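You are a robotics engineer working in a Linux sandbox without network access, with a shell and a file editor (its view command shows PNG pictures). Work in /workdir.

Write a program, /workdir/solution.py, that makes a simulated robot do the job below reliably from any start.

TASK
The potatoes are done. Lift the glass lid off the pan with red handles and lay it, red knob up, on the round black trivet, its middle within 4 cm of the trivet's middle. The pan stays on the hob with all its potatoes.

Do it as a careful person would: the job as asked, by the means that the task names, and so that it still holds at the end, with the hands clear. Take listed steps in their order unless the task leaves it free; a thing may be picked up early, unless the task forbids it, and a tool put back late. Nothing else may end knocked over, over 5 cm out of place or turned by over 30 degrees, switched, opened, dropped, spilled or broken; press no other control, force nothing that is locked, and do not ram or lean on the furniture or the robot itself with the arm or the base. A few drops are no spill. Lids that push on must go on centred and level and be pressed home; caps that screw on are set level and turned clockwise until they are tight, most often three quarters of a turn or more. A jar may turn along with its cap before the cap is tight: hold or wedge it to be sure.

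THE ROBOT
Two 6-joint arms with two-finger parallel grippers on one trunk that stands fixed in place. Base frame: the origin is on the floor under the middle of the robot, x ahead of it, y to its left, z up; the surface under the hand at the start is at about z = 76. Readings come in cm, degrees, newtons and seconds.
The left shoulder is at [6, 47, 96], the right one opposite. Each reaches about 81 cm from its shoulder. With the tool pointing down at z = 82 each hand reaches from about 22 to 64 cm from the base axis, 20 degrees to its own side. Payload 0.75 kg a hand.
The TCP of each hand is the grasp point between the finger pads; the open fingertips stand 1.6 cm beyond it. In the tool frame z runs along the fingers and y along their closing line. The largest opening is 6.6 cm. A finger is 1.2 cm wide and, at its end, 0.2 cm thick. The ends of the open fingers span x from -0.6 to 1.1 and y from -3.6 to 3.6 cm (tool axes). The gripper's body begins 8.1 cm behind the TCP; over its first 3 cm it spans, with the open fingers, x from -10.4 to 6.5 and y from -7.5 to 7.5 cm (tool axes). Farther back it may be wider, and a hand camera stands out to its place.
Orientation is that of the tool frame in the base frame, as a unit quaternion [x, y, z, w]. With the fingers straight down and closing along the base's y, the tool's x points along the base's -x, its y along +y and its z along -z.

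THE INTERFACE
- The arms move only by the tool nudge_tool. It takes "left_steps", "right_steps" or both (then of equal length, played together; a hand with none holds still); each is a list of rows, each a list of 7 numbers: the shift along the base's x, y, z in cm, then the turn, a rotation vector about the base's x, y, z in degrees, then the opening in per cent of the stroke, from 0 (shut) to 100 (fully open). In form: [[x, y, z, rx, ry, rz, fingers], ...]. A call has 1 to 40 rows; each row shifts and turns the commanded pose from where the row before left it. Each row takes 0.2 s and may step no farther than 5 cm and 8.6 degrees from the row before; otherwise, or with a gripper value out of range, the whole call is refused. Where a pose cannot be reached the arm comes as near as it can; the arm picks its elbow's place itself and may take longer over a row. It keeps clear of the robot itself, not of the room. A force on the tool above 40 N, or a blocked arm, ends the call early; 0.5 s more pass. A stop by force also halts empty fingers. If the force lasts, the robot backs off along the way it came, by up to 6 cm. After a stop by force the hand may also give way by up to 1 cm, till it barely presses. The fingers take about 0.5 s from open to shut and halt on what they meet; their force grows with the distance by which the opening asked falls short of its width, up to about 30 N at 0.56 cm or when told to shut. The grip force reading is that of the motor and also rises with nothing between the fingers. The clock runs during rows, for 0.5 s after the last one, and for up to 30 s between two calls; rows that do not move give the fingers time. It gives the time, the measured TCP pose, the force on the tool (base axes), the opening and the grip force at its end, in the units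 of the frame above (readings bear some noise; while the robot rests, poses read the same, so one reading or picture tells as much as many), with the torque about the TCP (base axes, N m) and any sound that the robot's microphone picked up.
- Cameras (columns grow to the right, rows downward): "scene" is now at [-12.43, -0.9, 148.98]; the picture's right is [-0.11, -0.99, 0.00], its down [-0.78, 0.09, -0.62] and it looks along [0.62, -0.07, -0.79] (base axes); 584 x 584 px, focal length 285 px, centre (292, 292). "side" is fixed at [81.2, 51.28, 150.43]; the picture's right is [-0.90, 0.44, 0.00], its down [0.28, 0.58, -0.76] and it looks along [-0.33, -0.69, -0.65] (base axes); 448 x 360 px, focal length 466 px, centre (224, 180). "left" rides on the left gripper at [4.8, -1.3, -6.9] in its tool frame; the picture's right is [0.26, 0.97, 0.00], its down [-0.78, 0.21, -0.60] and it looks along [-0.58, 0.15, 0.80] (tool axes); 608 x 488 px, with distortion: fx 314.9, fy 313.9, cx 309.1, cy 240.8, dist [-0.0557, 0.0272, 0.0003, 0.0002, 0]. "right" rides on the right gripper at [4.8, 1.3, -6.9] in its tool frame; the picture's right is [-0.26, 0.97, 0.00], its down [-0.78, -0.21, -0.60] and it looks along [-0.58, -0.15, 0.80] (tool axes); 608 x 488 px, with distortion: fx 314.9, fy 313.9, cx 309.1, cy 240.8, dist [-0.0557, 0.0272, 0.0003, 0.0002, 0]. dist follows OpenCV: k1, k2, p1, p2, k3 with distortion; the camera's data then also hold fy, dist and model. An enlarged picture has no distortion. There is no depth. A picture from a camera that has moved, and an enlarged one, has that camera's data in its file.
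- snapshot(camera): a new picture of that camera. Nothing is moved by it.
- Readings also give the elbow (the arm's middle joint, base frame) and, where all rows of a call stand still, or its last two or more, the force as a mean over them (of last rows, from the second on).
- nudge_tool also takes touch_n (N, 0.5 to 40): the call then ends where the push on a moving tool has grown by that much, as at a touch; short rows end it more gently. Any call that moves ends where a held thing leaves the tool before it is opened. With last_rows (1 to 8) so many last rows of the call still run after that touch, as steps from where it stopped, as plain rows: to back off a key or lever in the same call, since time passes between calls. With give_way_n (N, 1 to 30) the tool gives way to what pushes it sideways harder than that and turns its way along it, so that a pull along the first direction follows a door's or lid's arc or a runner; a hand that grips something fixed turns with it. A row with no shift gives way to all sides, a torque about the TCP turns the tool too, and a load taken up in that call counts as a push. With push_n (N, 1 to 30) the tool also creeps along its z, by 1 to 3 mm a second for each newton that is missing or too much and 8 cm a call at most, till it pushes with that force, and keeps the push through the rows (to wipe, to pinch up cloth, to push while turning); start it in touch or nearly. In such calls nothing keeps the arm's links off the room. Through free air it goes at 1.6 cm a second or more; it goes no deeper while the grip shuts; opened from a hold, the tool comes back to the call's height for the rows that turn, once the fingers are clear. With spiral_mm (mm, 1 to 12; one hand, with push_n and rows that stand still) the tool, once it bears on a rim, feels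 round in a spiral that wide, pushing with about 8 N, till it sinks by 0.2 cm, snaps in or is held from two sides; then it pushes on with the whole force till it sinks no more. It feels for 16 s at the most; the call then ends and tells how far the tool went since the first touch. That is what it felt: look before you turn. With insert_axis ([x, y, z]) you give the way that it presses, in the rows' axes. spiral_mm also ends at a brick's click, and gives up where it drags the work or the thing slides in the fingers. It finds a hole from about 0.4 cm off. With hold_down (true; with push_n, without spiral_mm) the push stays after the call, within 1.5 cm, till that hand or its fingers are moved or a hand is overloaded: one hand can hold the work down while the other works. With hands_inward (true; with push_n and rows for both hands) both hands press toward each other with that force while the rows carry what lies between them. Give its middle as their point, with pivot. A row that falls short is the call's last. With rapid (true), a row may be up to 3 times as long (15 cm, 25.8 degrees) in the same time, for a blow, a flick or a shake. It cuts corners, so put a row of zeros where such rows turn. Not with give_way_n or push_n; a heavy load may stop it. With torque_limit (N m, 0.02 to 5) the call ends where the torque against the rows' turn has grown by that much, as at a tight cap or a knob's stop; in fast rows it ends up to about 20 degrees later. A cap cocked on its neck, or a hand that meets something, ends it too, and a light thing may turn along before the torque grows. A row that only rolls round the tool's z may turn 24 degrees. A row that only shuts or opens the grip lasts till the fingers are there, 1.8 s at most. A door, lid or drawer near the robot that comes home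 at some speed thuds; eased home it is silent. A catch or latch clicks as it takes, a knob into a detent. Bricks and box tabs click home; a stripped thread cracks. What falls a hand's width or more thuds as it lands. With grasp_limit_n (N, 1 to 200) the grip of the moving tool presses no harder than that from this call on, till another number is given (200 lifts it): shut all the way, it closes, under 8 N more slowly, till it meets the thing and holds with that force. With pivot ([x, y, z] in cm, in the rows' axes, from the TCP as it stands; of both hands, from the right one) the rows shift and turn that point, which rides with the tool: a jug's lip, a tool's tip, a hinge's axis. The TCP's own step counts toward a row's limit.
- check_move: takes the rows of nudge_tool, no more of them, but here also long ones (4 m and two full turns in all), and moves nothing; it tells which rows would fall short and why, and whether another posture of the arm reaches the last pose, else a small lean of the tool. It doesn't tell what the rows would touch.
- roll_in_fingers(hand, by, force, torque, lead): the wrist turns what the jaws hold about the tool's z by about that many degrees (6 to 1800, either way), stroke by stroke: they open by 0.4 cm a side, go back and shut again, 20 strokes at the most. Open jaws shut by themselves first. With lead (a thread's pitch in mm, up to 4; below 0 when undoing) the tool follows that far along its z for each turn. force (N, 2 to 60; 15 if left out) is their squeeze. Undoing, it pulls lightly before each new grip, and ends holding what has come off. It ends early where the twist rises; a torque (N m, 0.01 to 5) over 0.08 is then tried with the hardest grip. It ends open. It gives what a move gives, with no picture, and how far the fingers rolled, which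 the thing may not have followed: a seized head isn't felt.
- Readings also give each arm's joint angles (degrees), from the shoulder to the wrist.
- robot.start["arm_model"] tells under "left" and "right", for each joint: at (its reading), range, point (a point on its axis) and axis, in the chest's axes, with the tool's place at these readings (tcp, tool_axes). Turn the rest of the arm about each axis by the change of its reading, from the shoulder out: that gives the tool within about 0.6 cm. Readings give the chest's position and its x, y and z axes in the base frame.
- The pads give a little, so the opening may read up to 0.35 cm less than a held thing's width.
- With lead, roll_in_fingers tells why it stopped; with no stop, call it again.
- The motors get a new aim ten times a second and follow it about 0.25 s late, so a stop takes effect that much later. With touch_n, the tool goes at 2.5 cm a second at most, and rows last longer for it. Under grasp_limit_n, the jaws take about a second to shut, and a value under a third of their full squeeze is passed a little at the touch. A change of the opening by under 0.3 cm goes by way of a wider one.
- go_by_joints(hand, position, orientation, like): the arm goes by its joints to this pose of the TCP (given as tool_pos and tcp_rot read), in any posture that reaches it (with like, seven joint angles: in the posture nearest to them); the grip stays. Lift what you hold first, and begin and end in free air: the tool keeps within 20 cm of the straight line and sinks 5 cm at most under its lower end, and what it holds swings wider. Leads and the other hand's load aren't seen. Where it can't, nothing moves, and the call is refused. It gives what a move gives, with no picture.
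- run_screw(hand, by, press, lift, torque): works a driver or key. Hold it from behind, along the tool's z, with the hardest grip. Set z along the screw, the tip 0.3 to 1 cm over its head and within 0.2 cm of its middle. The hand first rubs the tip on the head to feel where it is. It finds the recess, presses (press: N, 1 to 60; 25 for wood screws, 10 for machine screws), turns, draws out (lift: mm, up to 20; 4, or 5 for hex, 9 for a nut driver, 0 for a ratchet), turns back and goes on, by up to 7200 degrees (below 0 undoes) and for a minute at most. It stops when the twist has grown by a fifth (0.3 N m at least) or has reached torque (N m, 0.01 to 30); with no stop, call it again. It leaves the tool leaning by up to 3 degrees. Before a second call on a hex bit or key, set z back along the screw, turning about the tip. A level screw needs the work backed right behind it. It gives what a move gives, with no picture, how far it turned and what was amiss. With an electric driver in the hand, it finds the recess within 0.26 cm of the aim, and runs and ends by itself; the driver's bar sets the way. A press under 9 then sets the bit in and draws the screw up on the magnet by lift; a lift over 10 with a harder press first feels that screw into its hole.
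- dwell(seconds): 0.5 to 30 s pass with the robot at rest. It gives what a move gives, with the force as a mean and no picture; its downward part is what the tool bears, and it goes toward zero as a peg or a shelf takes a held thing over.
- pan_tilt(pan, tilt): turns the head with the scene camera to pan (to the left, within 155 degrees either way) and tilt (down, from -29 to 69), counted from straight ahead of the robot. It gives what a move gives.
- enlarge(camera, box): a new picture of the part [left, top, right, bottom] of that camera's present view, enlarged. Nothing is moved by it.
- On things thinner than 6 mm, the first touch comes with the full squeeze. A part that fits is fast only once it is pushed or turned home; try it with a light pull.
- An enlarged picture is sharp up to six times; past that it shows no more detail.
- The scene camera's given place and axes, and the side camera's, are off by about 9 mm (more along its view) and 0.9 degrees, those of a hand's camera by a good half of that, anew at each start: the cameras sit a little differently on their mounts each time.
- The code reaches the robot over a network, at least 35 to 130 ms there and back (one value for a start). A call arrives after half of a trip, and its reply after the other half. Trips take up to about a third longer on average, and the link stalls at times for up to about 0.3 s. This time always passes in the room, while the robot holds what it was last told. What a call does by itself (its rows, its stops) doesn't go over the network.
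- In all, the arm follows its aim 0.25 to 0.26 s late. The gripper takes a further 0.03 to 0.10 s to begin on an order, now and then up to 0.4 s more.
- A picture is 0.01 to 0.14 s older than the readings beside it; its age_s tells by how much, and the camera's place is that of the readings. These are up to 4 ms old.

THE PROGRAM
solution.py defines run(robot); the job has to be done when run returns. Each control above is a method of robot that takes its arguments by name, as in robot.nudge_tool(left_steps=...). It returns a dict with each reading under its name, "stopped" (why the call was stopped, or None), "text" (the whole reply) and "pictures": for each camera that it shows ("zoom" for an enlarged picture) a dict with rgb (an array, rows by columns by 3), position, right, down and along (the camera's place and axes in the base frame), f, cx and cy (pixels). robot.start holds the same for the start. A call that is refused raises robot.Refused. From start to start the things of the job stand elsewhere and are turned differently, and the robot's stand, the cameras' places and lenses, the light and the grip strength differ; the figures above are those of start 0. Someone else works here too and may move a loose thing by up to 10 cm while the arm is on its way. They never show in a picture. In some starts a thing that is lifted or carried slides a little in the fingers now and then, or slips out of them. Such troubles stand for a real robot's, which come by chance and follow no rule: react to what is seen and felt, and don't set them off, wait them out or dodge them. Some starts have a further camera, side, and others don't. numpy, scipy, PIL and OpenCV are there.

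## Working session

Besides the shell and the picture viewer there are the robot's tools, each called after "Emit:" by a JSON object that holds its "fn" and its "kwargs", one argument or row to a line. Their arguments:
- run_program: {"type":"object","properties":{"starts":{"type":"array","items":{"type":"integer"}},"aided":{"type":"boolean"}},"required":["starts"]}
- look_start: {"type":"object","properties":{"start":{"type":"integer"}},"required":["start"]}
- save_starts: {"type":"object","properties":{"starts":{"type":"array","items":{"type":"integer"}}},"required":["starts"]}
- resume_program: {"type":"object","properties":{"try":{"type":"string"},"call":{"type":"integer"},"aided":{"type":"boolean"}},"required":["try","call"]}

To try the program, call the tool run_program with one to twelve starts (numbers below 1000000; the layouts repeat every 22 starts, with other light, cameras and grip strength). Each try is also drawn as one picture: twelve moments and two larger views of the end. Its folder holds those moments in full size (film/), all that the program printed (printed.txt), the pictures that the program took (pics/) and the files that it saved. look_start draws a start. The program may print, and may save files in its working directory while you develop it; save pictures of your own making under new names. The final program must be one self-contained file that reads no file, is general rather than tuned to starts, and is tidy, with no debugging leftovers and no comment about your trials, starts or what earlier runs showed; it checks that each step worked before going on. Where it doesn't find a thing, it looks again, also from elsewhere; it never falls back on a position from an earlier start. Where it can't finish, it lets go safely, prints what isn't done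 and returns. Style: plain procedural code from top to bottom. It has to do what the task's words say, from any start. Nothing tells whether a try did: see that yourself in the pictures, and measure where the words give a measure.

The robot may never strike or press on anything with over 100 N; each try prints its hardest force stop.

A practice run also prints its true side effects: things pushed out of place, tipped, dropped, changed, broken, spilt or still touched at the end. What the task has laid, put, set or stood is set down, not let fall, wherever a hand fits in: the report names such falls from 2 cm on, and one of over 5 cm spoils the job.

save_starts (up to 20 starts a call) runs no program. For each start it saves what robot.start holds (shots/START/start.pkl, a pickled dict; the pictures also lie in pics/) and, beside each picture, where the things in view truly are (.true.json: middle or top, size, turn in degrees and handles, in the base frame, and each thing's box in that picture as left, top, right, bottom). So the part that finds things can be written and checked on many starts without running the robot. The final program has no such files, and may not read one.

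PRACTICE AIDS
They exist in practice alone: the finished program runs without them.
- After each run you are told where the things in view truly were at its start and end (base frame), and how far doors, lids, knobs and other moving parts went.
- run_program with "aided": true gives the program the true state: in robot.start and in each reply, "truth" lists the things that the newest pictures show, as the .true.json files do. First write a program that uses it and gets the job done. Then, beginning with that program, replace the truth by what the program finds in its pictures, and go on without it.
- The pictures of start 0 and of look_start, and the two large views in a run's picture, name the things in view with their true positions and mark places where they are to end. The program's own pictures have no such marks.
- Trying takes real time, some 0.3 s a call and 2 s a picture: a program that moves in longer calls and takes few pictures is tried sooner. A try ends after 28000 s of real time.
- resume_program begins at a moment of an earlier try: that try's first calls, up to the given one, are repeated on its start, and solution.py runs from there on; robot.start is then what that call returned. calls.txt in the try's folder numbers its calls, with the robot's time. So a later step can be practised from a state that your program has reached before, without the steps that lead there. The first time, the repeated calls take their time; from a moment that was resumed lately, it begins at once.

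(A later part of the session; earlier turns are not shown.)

```bash
cd /workdir; cat main.py; cat dbg.py; cat mk.sh
```

```text
"""Lift the glass lid off the pan by its knob and lay it on the trivet. Lengths in cm, base frame."""
import cv2
import numpy as np
from scipy import ndimage
from scipy.optimize import least_squares
from scipy.spatial.transform import Rotation

UP = np.array([0.0, 0.0, 1.0])
TABLE_Z = 76.0

# The things. Heights on the lid count from the middle of the knob's head.
TRIVET_RADIUS = 9.0
TRIVET_RING_Z = TABLE_Z + 1.4
HOB_SIDE_Z = TABLE_Z + 3.5
LID_RADIUS = 12.55
LID_RIM_BELOW_HEAD = 5.6
LID_FOOT_BELOW_HEAD = 6.3
LAID_HEAD_Z = TABLE_Z + LID_FOOT_BELOW_HEAD + 0.3
KNOB_RADIUS = 2.56
KNOB_PROFILE = [(2.05, -2.8), (2.02, -2.5), (1.17, -2.05), (1.15, -1.25), (1.28, -1.0),
                (2.5, -0.32), (2.56, 0.05), (2.37, 0.38), (1.35, 0.8)]

# The robot. Finger points and the grip point are in the tool frame.
SHOULDER = {"left": np.array([6.0, 47.0, 96.0]), "right": np.array([6.0, -47.0, 96.0])}
ARM_LENGTH = 60.6
HAND_LENGTH = 20.0
DECK_EDGE_X = 17.5
DECK_Z = 83.4
FINGER_TIPS = np.array([[0.7, -3.3, 1.6], [0.7, 3.3, 1.6]])
FINGER_ROOTS = np.array([[0.7, -3.8, -1.5], [0.7, 3.8, -1.5]])
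GRIP_POINT = np.array([0.15, 0.0, 0.2])
HEAD_TILT = 50
ATTEMPTS = 5


# ---------------------------------------------------------------- camera geometry

def unit(v):
    return v / np.linalg.norm(v, axis=-1, keepdims=True)


def level_distance(a, b):
    return np.linalg.norm((a - b)[..., :2], axis=-1)


def camera_axes(pic):
    return np.array([pic["right"], pic["down"], pic["along"]], float)


def lens(pic):
    matrix = np.array([[pic["f"], 0, pic["cx"]], [0, pic.get("fy", pic["f"]), pic["cy"]], [0, 0, 1]], float)
    return matrix, np.array(pic.get("dist", np.zeros(5)), float)


def project(pic, points):
    local = (points.reshape(-1, 3) - pic["position"]) @ camera_axes(pic).T
    matrix, (k1, k2, _, _, k3) = lens(pic)
    flat = local[:, :2] / np.maximum(local[:, 2:], 1e-3)
    r2 = np.minimum((flat ** 2).sum(1, keepdims=True), 4.0)
    flat = flat * (1 + r2 * (k1 + r2 * (k2 + r2 * k3)))
    return (flat * np.diag(matrix)[:2] + matrix[:2, 2]).reshape(points.shape[:-1] + (2,))


def rays(pic, pixels):
    flat = cv2.undistortPoints(np.asarray(pixels, float).reshape(-1, 1, 2), *lens(pic))[:, 0]
    return unit(np.c_[flat, np.ones(len(flat))] @ camera_axes(pic))


def at_height(pic, point, height):
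    """The point at that height which the camera sees in the same direction."""
    sight = point - pic["position"]
    return pic["position"] + sight * (height - pic["position"][2]) / sight[2]


def colours_at(pic, points):
    """Colours of a 2-D array of points; white where they lie outside the picture."""
    pixels = np.clip(project(pic, points), -9, 9999).astype(np.float32)
    return cv2.remap(pic["rgb"].astype(np.float32), pixels[..., 0], pixels[..., 1], cv2.INTER_LINEAR,
                     borderValue=(255, 255, 255))


def snapshot(robot, camera):
    return robot.snapshot(camera=camera)["pictures"][camera]


def close_up(robot, camera, pic, point, reach):
    """A new, enlarged picture of what lies within reach of the point; pic is the camera's present view."""
    size = np.array(pic["rgb"].shape[1::-1])
    half = np.clip(reach * pic["f"] / np.linalg.norm(point - pic["position"]), 30, size.min() / 2 - 1)
    middle = np.clip(project(pic, point), half, size - 1 - half)
    box = [int(v) for v in np.r_[middle - half, middle + half]]
    return robot.enlarge(camera=camera, box=box)["pictures"]["zoom"]


# ---------------------------------------------------------------- finding the knob

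def knob_distance_field(cell=0.025, half=8.0):
    """Signed distance from the knob's surface as a function of radius and height."""
    section = np.array(KNOB_PROFILE + [(-r, h) for r, h in reversed(KNOB_PROFILE)])
    solid = np.zeros((int(2 * half / cell),) * 2, np.uint8)
    cv2.fillPoly(solid, [np.round((section + half) / cell).astype(np.int32)], 1)
    field = (ndimage.distance_transform_edt(1 - solid) - ndimage.distance_transform_edt(solid)) * cell
    return lambda r, h: ndimage.map_coordinates(field, [(h + half) / cell, (r + half) / cell], order=1, mode="nearest")


KNOB_DISTANCE = knob_distance_field()


def red_outlines(pic):
    r, g, b = cv2.split(cv2.GaussianBlur(pic["rgb"].astype(np.float32), (0, 0), 0.6))
    mask = ((r - 2 * g + b) / (r + 12) > 0.47).astype(np.uint8)
    outlines = cv2.findContours(mask, cv2.RETR_EXTERNAL, cv2.CHAIN_APPROX_NONE)[0]
    return [o[:, 0] for o in outlines if cv2.contourArea(o) > 25]


def rough_head(pic, outline):
    """Where the knob's head would be if this outline were the knob's."""
    edge = rays(pic, outline)
    sight = unit(edge.mean(0))
    distance = 2 * KNOB_RADIUS / np.ptp(edge @ unit(np.cross(sight, UP)))
    return pic["position"] + distance * sight + 0.7 * UP


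def fit_knob(pic, outline, guess):
    """Place and tilt the knob's shape so that the rays through the outline graze it."""
    eye = pic["position"]
    edge = rays(pic, outline[np.linspace(0, len(outline) - 1, 120).astype(int)])
    distance = np.linalg.norm(guess - eye)
    pixel = distance / pic["f"]
    along = np.linspace(-3.6, 3.6, 61)

    def gaps(x):
        axis = unit(np.r_[x[3:], 1.0])
        points = eye - x[:3] + edge[:, None] * ((edge @ (x[:3] - axis - eye))[:, None] + along)[..., None]
        height = points @ axis
        radius = np.sqrt(np.maximum((points ** 2).sum(-1) - height ** 2, 0))
        return KNOB_DISTANCE(radius, height).min(1) + 0.9 * pixel

    x = np.r_[guess, 0.0, 0.0]
    for scale in (0.3, 0.06):
        x = least_squares(lambda v: np.r_[gaps(v), 0.3 * v[3:]], x, loss="cauchy", f_scale=scale,
                          x_scale=[1, 1, 1, 0.3, 0.3], max_nfev=40).x
    plausible = abs(np.linalg.norm(x[:3] - eye) / distance - 1) < 0.3
    match = np.mean(np.abs(gaps(x)) < 0.1 + 0.7 * pixel) if plausible else 0.0
    return {"head": x[:3], "axis": unit(np.r_[x[3:], 1.0]), "match": match}


def knob_near(pic, expected, within, least_match):
    """The best fit of the knob to the red shapes around the expected place, or None."""
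    fits = []
    for outline in red_outlines(pic):
        guess = rough_head(pic, outline)
        if np.linalg.norm(guess - expected) < within + 2:
            fits.append(fit_knob(pic, outline, guess))
        if cv2.pointPolygonTest(outline, tuple(project(pic, expected).tolist()), False) > 0:
            fits.append(fit_knob(pic, outline, expected))
    debug("knob fits", [(f["head"], f["axis"], round(f["match"], 2)) for f in fits])
    fits = [f for f in fits if f["match"] >= least_match and np.linalg.norm(f["head"] - expected) < within]
    return max(fits, key=lambda f: f["match"], default=None)


def find_knob(robot, camera, pic):
    """Enlarge each red shape that has about the knob's size, until one has its outline too."""
    outlines = sorted(red_outlines(pic), key=lambda o: -cv2.contourArea(o) / cv2.arcLength(o, True) ** 2)
    guesses = [rough_head(pic, o) for o in outlines]
    for guess in [g for g in guesses if TABLE_Z - 18 < g[2] < TABLE_Z + 36][:6]:
        knob = knob_near(close_up(robot, camera, pic, guess, 14), guess, 30, 0.8)
        if knob and TABLE_Z < knob["head"][2] < TABLE_Z + 28:
            return dict(knob, eye=pic["position"])
    return None


# ---------------------------------------------------------------- finding the trivet and its surroundings

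def wood_and_iron(colours):
    """How much each colour looks like the table's wood, and like a dark grey thing (0 to 1)."""
    r, g, b = np.moveaxis(colours, -1, 0)
    warmth = (r - b) / (r + 8)
    wood = np.clip((warmth - 0.17) / 0.2, 0, 1) * np.clip((0.8 - g / (r + 1)) / 0.1, 0, 1)
    iron = np.clip((0.37 - warmth) / 0.2, 0, 1) * np.clip((170 - g) / 40, 0, 1)
    return wood, iron


def level_grid(height, cell):
    x, y = np.meshgrid(np.arange(10, 95, cell), np.arange(-80, 80, cell), indexing="ij")
    return np.dstack([x, y, np.full_like(x, height)])


def compass(count):
    angles = np.linspace(0, 2 * np.pi, count, endpoint=False)
    return np.c_[np.cos(angles), np.sin(angles), np.zeros(count)]


def fit_ring(pic, middle, radius, dark):
    """Fit a level circle to a ring's outer edge against the wood; also give the share of it that was seen."""
    ways = compass(180)
    for width in (2.4, 1.2):
        points = middle + ways[:, None] * np.arange(radius - width, radius + width + 0.5, 0.05)[:, None]
        wood, iron = wood_and_iron(colours_at(pic, points))
        step = (ndimage.uniform_filter1d(iron if dark else 1 - wood, 11, axis=1, origin=5)
                + ndimage.uniform_filter1d(wood, 15, axis=1, origin=-7))
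        edge = points[np.arange(len(ways)), step.argmax(1)][step.max(1) > 1.5]
        if len(edge) < 25:
            return middle, 0.0
        fit = least_squares(lambda c: np.linalg.norm(edge[:, :2] - c, axis=1) - radius, middle[:2],
                            loss="cauchy", f_scale=0.2)
        middle = np.r_[fit.x, middle[2]]
    return middle, np.sum(np.abs(fit.fun) < 0.35) / len(ways)


def spot_trivet(pic, cell=0.4):
    """The middle of the best dark ring of the trivet's size with wood around it, or None."""
    grid = level_grid(TRIVET_RING_Z, cell)
    wood, iron = wood_and_iron(colours_at(pic, grid))
    score = np.zeros_like(wood)
    ways = compass(48)[:, :2]
    for way in ways:
        ring = np.roll(iron, np.round(-way * (TRIVET_RADIUS - 0.6) / cell).astype(int), (0, 1))
        around = np.roll(wood, np.round(-way * (TRIVET_RADIUS + 1.0) / cell).astype(int), (0, 1))
        score += np.minimum(ring, around) / len(ways)
    middle, seen = fit_ring(pic, grid[np.unravel_index(score.argmax(), score.shape)], TRIVET_RADIUS, True)
    debug("trivet", middle, round(float(score.max()), 2), round(seen, 2))
    return middle if score.max() > 0.3 and seen > 0.3 else None


def find_trivet(robot, camera, pic):
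    rough = spot_trivet(pic)
    return None if rough is None else spot_trivet(close_up(robot, camera, pic, rough, 20))


def surroundings(pic, pan, trivet, cell=0.4):
    """The two things the lid must pass on its way down: the edge of the robot's deck, and the hob."""
    x, y = np.meshgrid(np.arange(DECK_EDGE_X - 4.5, DECK_EDGE_X + 4.5, 0.1), trivet[1] + np.arange(-18.0, 19.0))
    strip = colours_at(pic, np.dstack([x, y, np.full_like(x, DECK_Z)]))
    unlike_deck = np.linalg.norm(strip - strip[:, :3].mean(1, keepdims=True), axis=2)
    half_way = np.maximum(unlike_deck.max(1, keepdims=True) / 2, 12)
    deck_x = np.median(x[0, np.argmax(unlike_deck > half_way, axis=1)])

    grid = level_grid(HOB_SIDE_Z, cell)
    dark = wood_and_iron(colours_at(pic, grid))[1] > 0.5
    dark &= level_distance(grid, at_height(pic, trivet, HOB_SIDE_Z)) > TRIVET_RADIUS + 1.5
    labels = ndimage.label(ndimage.binary_opening(dark, iterations=2))[0]
    hob = np.isin(labels, labels[level_distance(grid, pan) < 20]) & (labels > 0)
    return {"deck_x": deck_x, "hob": grid[hob & ~ndimage.binary_erosion(hob)]}


def landing_spot(trivet, around, clearance):
    """The place nearest to the trivet's middle at which the wider lid keeps clear of the deck and the hob."""
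    offsets = (compass(24)[:, None] * np.arange(0, 2.71, 0.15)[:, None]).reshape(-1, 3)
    spots = trivet + offsets
    room = spots[:, 0] - around["deck_x"]
    if len(around["hob"]):
        room = np.minimum(room, level_distance(spots[:, None], around["hob"]).min(1))
    best = np.argmax(np.minimum(room - LID_RADIUS, clearance) - 0.3 * np.linalg.norm(offsets, axis=1))
    debug("spot offset", offsets[best], "room", room[best] - LID_RADIUS)
    return spots[best]


# ---------------------------------------------------------------- moving an arm

def reading(arm, name):
    return arm["now"][arm["hand"] + "_" + name]


def position(arm):
    return np.array(reading(arm, "tool_pos"))


def orientation(arm):
    return Rotation.from_quat(reading(arm, "tcp_rot"))


def heading(hand, points):
    """The tool's level direction at these points.

    It is swung inward from the arm's plane: the wrist then never passes through its straight, singular
    pose, and stays away from the shoulder where the point is near.
    """
    out = points - SHOULDER[hand]
    swing = np.interp(np.hypot(out[..., 0], out[..., 1]), [28, 40, 52, 68, 78], [72, 55, 35, 15, 8])
    angle = np.arctan2(out[..., 1], out[..., 0]) - np.sign(SHOULDER[hand][1]) * np.radians(swing)
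    return Rotation.from_rotvec(angle[..., None] * UP)


def tilted(pitch, roll=0.0):
    """The tool's turn from its heading, with the fingers pointing pitch degrees below the level."""
    return Rotation.from_euler("YZ", [90 + pitch, roll], degrees=True)


def stretch(hand, points, rotations):
    """The distance from the shoulder to the wrist."""
    return np.linalg.norm(points - HAND_LENGTH * rotations.apply(UP) - SHOULDER[hand], axis=-1)


def play(robot, arm, rows):
    """Run rows of shifts and turns with the present opening; False if they were cut short."""
    for first in range(0, len(rows), 40):
        steps = [[*map(float, row), arm["opening"]] for row in rows[first:first + 40]]
        arm["now"] = robot.nudge_tool(**{arm["hand"] + "_steps": steps})
        debug_arm(arm, np.sum(rows, 0))
        if arm["now"]["stopped"] or arm["hand"] + " hand out of reach" in arm["now"]["text"]:
            return False
    return True


def move(robot, arm, goal, pace=3.0):
    """Go straight to the goal, ending in the arm's tilt; pace is in cm a row.

    The elbow is slowed as it straightens, because there its friction reads as a large force on the tool.
    """
    hand, start = arm["hand"], position(arm)
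    tilt = heading(hand, start).inv() * orientation(arm)
    turn = (arm["tilt"] * tilt.inv()).as_rotvec()

    def poses(shares):
        points = start + shares[:, None] * (goal - start)
        return points, heading(hand, points) * Rotation.from_rotvec(shares[:, None] * turn) * tilt

    shares = np.linspace(0, 1, 201)
    points, rotations = poses(shares)
    bend = np.degrees(2 * np.arccos(np.minimum(stretch(hand, points, rotations) / ARM_LENGTH, 0.999)))
    effort = np.max([np.linalg.norm(np.diff(points, axis=0), axis=1) / pace,
                     np.degrees((rotations[1:] * rotations[:-1].inv()).magnitude()) / 5.5,
                     np.abs(np.diff(bend)) / np.maximum(bend[1:] / 22, 1.0)], axis=0)
    effort = np.r_[0, np.cumsum(effort + 1e-6)]
    time = np.linspace(0, 1, int(1.2 * effort[-1]) + 3)
    eased = time - 0.5 * np.sin(2 * np.pi * time) / (2 * np.pi)
    points, rotations = poses(np.interp(eased * effort[-1], effort, shares))
    turns = (rotations[1:] * rotations[:-1].inv()).as_rotvec(degrees=True)
    return play(robot, arm, np.c_[np.diff(points, axis=0), turns])


def settle(robot, arm, goal, tolerance, pace):
    """Move, and make up for what the soft joints fall short."""
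    for _ in range(4):
        if not move(robot, arm, goal, pace):
            return False
        if np.linalg.norm(position(arm) - goal) < tolerance:
            break
    return True


def set_fingers(robot, arm, opening):
    arm["opening"] = opening
    play(robot, arm, np.zeros((4, 6)))


def rise(robot, arm, height):
    """Raise the tool by that much without stretching the arm where it is nearly straight."""
    hand, start = arm["hand"], position(arm)
    goal = start + height * UP
    limit = max(stretch(hand, start, orientation(arm)), 56.0)
    inward = unit((SHOULDER[hand] - start) * [1, 1, 0])
    for _ in range(3):
        goal = goal + inward * max(stretch(hand, goal, heading(hand, goal) * arm["tilt"]) - limit, 0)
    for _ in range(5):
        move(robot, arm, goal, 0.8)
        if position(arm)[2] > goal[2] - 0.7:
            return True
    return False


def park(robot, arm):
    """Take the hand up and to its own side, out of the head camera's view."""
    arm["tilt"] = tilted(90)
    goal = np.array([32.0, 58.0 * np.sign(SHOULDER[arm["hand"]][1]), TABLE_Z + 30])
    return any(move(robot, arm, goal, 3.5) for _ in range(2))


# ---------------------------------------------------------------- the hand's camera

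def camera_shift(arm, pic):
    """How far the hand's camera sits off its given place (camera axes), judged by the open fingertips."""
    brightness = cv2.GaussianBlur(pic["rgb"].max(2).astype(np.float32), (0, 0), 0.7)
    tips = position(arm) + orientation(arm).apply(FINGER_TIPS)
    roots = position(arm) + orientation(arm).apply(FINGER_ROOTS)
    seen = []
    for tip, root in zip(project(pic, tips), project(pic, roots)):
        left, top = np.round(tip - 70).astype(int)
        patch = brightness[top:top + 140, left:left + 140]
        labels = ndimage.label(ndimage.binary_opening(patch < 0.72 * np.percentile(patch, 80)))[0]
        rooted = labels[-1][labels[-1] > 0]
        if not len(rooted):
            return None
        finger = np.argwhere(labels == np.bincount(rooted).argmax())[:, ::-1] + [left, top]
        way = unit(tip - root)
        seen.append(finger[np.argsort(finger @ way)[-3:]].mean(0) + 1.5 * way)
    fit = least_squares(lambda shift: (project(pic, tips - shift) - seen).ravel(), np.zeros(3))
    debug("calibration", np.array(seen).ravel(), orientation(arm).inv().apply(fit.x), fit.fun)
    if np.abs(fit.fun).max() > 4 or np.linalg.norm(fit.x) > 2.2:
        return None
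    return camera_axes(pic) @ fit.x


def knob_from_hand(robot, arm, expected, within):
    pic = snapshot(robot, arm["hand"])
    pic = dict(pic, position=pic["position"] + arm["camera_shift"] @ camera_axes(pic))
    knob = knob_near(pic, expected, within, 0.55)
    if knob:
        knob["in_tool"] = orientation(arm).inv().apply(knob["head"] - position(arm))
        debug("in tool", knob["in_tool"], orientation(arm).inv().apply(knob["axis"]))
    return knob


def held_knob(robot, arm):
    """The knob as the hand's camera sees it, if the fingers hold it; else None."""
    if not 3.6 < reading(arm, "grip_width") < 5.6:
        return None
    return knob_from_hand(robot, arm, position(arm) + orientation(arm).apply(GRIP_POINT), 2.5)


# ---------------------------------------------------------------- the steps of the job

def views(robot, arms):
    """Ever more pictures to search in: straight ahead, to both sides, from the side camera, from the hands."""
    for pan in (0, 35, -35):
        robot.pan_tilt(pan=pan, tilt=HEAD_TILT)
        yield "scene", snapshot(robot, "scene")
    if "side" in robot.start["pictures"]:
        yield "side", snapshot(robot, "side")
    for hand, arm in arms.items():
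        arm["tilt"] = tilted(75)
        move(robot, arm, np.array([30.0, 22.0 * np.sign(SHOULDER[hand][1]), TABLE_Z + 42]))
        yield hand, snapshot(robot, hand)


def survey(robot, arms):
    """Find the knob and the trivet; end with the hands parked and the head looking ahead."""
    knob = trivet = None
    for count, (camera, pic) in enumerate(views(robot, arms)):
        if knob is None:
            knob = find_knob(robot, camera, pic)
        if trivet is None:
            trivet = find_trivet(robot, camera, pic)
        if camera in arms:
            park(robot, arms[camera])
        if knob is not None and trivet is not None:
            break
    if count:
        robot.pan_tilt(pan=0, tilt=HEAD_TILT)
    return knob, trivet


def lid_is_laid(knob, trivet):
    head = at_height({"position": knob["eye"]}, knob["head"], LAID_HEAD_Z)
    debug("laid?", knob["head"], head - trivet, knob["axis"])
    return (abs(knob["head"][2] - LAID_HEAD_Z) < 3.5 and knob["axis"][2] > np.cos(np.radians(11))
            and level_distance(head, trivet) < 3.5)


def grip_pitch(hand, head):
    """As steep as leaves the elbow well bent, but steep enough to keep the hand's camera above the lid."""
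    return next((p for p in range(40, 20, -1) if stretch(hand, head, heading(hand, head) * tilted(p)) < 57), 20)


def grip_knob(robot, arm, head):
    """Bring the fingers round the knob's head, steering by the hand's camera, and shut them."""
    hand = arm["hand"]
    lookout = head - 14 * heading(hand, head).apply([1, 0, 0])
    lookout[2] = max(head[2] + 7, TABLE_Z + 26)
    for pitch in (20, 12, 28):
        arm["tilt"] = tilted(pitch)
        if not move(robot, arm, lookout):
            return None
        if arm["camera_shift"] is None:
            arm["camera_shift"] = camera_shift(arm, snapshot(robot, hand))
        if arm["camera_shift"] is not None:
            break
    else:
        return None
    if lookout[2] - head[2] > 10:
        arm["tilt"] = tilted(45)
        if not move(robot, arm, lookout - (lookout[2] - head[2] - 10) * UP):
            return None

    knob = knob_from_hand(robot, arm, head, 13)
    for gap in (8.0, 4.5, 2.0, 0.0):
        if knob is None:
            return None
        if np.linalg.norm(knob["head"] - head) > 2.5 and gap < 8:
            return None
        head = knob["head"]
        if gap > 4:
            pitch = grip_pitch(hand, head)
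            axis = (heading(hand, head) * tilted(pitch)).inv().apply(knob["axis"])
            arm["tilt"] = tilted(pitch, np.clip(np.degrees(np.arctan2(-axis[1], -axis[0])), -15, 15))
        rotation = heading(hand, head) * arm["tilt"]
        goal = head - rotation.apply(GRIP_POINT + gap * UP) + 0.12 * gap * UP
        debug("pitch", pitch, "stretch", stretch(hand, goal, rotation))
        if not move(robot, arm, goal, 1.0):
            return None
        knob = knob_from_hand(robot, arm, head, 13)
    if knob is None or np.any(np.abs(knob["in_tool"] - GRIP_POINT) > [0.55, 0.6, 0.8]):
        return None
    set_fingers(robot, arm, 0)
    return held_knob(robot, arm)


def carry(robot, arm, spot):
    """Lift the lid clear of what it lies on and bring it over the spot; give the knob if it is still held."""
    start = position(arm)
    hover_z = DECK_Z + LID_FOOT_BELOW_HEAD + 3.0
    height = max(start[2] + 5.0, hover_z)
    over = np.r_[spot[:2], height]
    for _ in range(3):
        if not rise(robot, arm, height - position(arm)[2]) or not held_knob(robot, arm):
            return None
        if move(robot, arm, over, 2.0):
            settle(robot, arm, np.r_[spot[:2], hover_z], 0.8, 1.5)
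            return held_knob(robot, arm)
    return None


def aim(robot, arm, knob, trivet, around, clearance):
    """Line the hovering lid up with the trivet, both seen in one picture. Give the tool's place, or None."""
    scene = snapshot(robot, "scene")
    for _ in range(4):
        pic = close_up(robot, "scene", scene, (trivet + knob["head"]) / 2, 27)
        rim_read = knob["head"] - LID_RIM_BELOW_HEAD * knob["axis"]
        rim, seen = fit_ring(pic, rim_read, LID_RADIUS, False)
        debug("rim", rim, rim - rim_read, seen)
        found = spot_trivet(pic)
        if found is None:
            return None
        trivet = found
        shift = (landing_spot(trivet, around, clearance) - (rim if seen > 0.2 else rim_read)) * [1, 1, 0]
        goal = position(arm) + shift
        debug("shift", shift)
        if np.linalg.norm(shift) < 0.5:
            break
        settle(robot, arm, goal, 0.3, 1.0)
        knob = held_knob(robot, arm)
        if knob is None:
            return None
    return goal


def lower(robot, arm, goal, head_z):
    """Lower the lid over the goal till it bears, about where its head is at head_z, and ease the push."""
    knob = held_knob(robot, arm)
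    rest = head_z + (position(arm)[2] - knob["head"][2] if knob else 0.0)
    shortfall, moving = 0.0, False
    for _ in range(24):
        before = position(arm)
        step = 1.2 if before[2] > rest + 2.6 else 0.6
        sideways = np.clip(0.7 * (goal - before)[:2], -0.5, 0.5) if shortfall < 0.3 else [0, 0]
        if not play(robot, arm, [[*np.r_[sideways, -step] / 2, 0, 0, 0]] * 2):
            break
        sunk = before[2] - position(arm)[2]
        moving = moving or sunk > 0.6 * step
        shortfall = max(shortfall + step - sunk - 0.1, 0.0) if moving else 0.0
        debug("lower", round(position(arm)[2] - rest, 2), "sunk", round(sunk, 2), "short", round(shortfall, 2))
        if shortfall > 0.8 or position(arm)[2] < rest - 1.2:
            break
    play(robot, arm, [[0, 0, shortfall / 2, 0, 0, 0]] * 2)
    return position(arm)[2] - rest


def let_go(robot, arm):
    """Open the fingers, leave the knob upward and park."""
    set_fingers(robot, arm, 100)
    rise(robot, arm, 5.0)
    back = position(arm) - 5 * heading(arm["hand"], position(arm)).apply([1, 0, 0])
    move(robot, arm, np.r_[back[:2], max(back[2] + 2, TABLE_Z + 24)], 2.0)
    park(robot, arm)


def run(robot):
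    arms = {hand: {"hand": hand, "now": robot.start, "opening": 100, "camera_shift": None} for hand in SHOULDER}
    for arm in arms.values():
        park(robot, arm)
    around = None
    for attempt in range(ATTEMPTS + 1):
        knob, trivet = survey(robot, arms)
        if knob is None or trivet is None:
            print("Not done: the", "lid" if knob is None else "trivet", "was not found.")
            return
        if lid_is_laid(knob, trivet):
            print("Done: the lid lies on the trivet.")
            return
        if attempt == ATTEMPTS:
            break
        if around is None:
            around = surroundings(snapshot(robot, "scene"), knob["head"], trivet)
            debug("deck", around["deck_x"], "hob", level_distance(around["hob"], trivet).min() if len(around["hob"]) else None)
        arm = arms[min(arms, key=lambda h: level_distance(np.array([knob["head"], trivet]), SHOULDER[h]).max())]
        knob = grip_knob(robot, arm, knob["head"])
        if knob:
            knob = carry(robot, arm, landing_spot(trivet, around, 1.1))
        if knob:
            goal = aim(robot, arm, knob, trivet, around, 1.1)
            if goal is not None:
                lower(robot, arm, goal, LAID_HEAD_Z)
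                held_knob(robot, arm)
        let_go(robot, arm)
    print("Not done: the lid does not lie on the trivet.")


np.set_printoptions(precision=2, suppress=True, linewidth=250)
def debug(*a): print("     ", *a)
def debug_arm(arm, d):
    n, h = arm["now"], arm["hand"]
    e = [l for l in n["text"].split("\n") if not l.startswith(("left_", "right_", "left joints", "right joints", "chest", "head", "clock", "stops so"))]
    t = [(x["name"][:6], x["centre"], x["tilt"]) for x in n.get("truth", []) if x["name"] in ("glass pan lid", "trivet")]
    print(f"{n['clock']:.1f} {h[0]} by", d[:3], "at", n[h + "_tool_pos"], "F", n[h + "_wrist_force"], "w", n[h + "_grip_width"], n[h + "_finger_force"], "q", np.round(n[h + "_joint angles"]).astype(int)[[0,1,3,4,5,6]], t, "!!" if e or n["stopped"] else "", n["stopped"] or "", e or "")
# development build: the log goes to a file, only the verdict is printed
cat main.py dbg.py > solution.py
cat >> solution.py <<'X'
import builtins
LOG = []
def print(*a):
    LOG.append(" ".join(map(str, a)))
    if LOG[-1].startswith(("Done", "Not")) or "!!" in LOG[-1]: builtins.print(LOG[-1][:8], LOG[-1].split("!!")[-1][:200])
_run = run
def run(robot):
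    try: _run(robot)
    finally: open("log.txt", "w").write("\n".join(LOG) + "\n")
X
```

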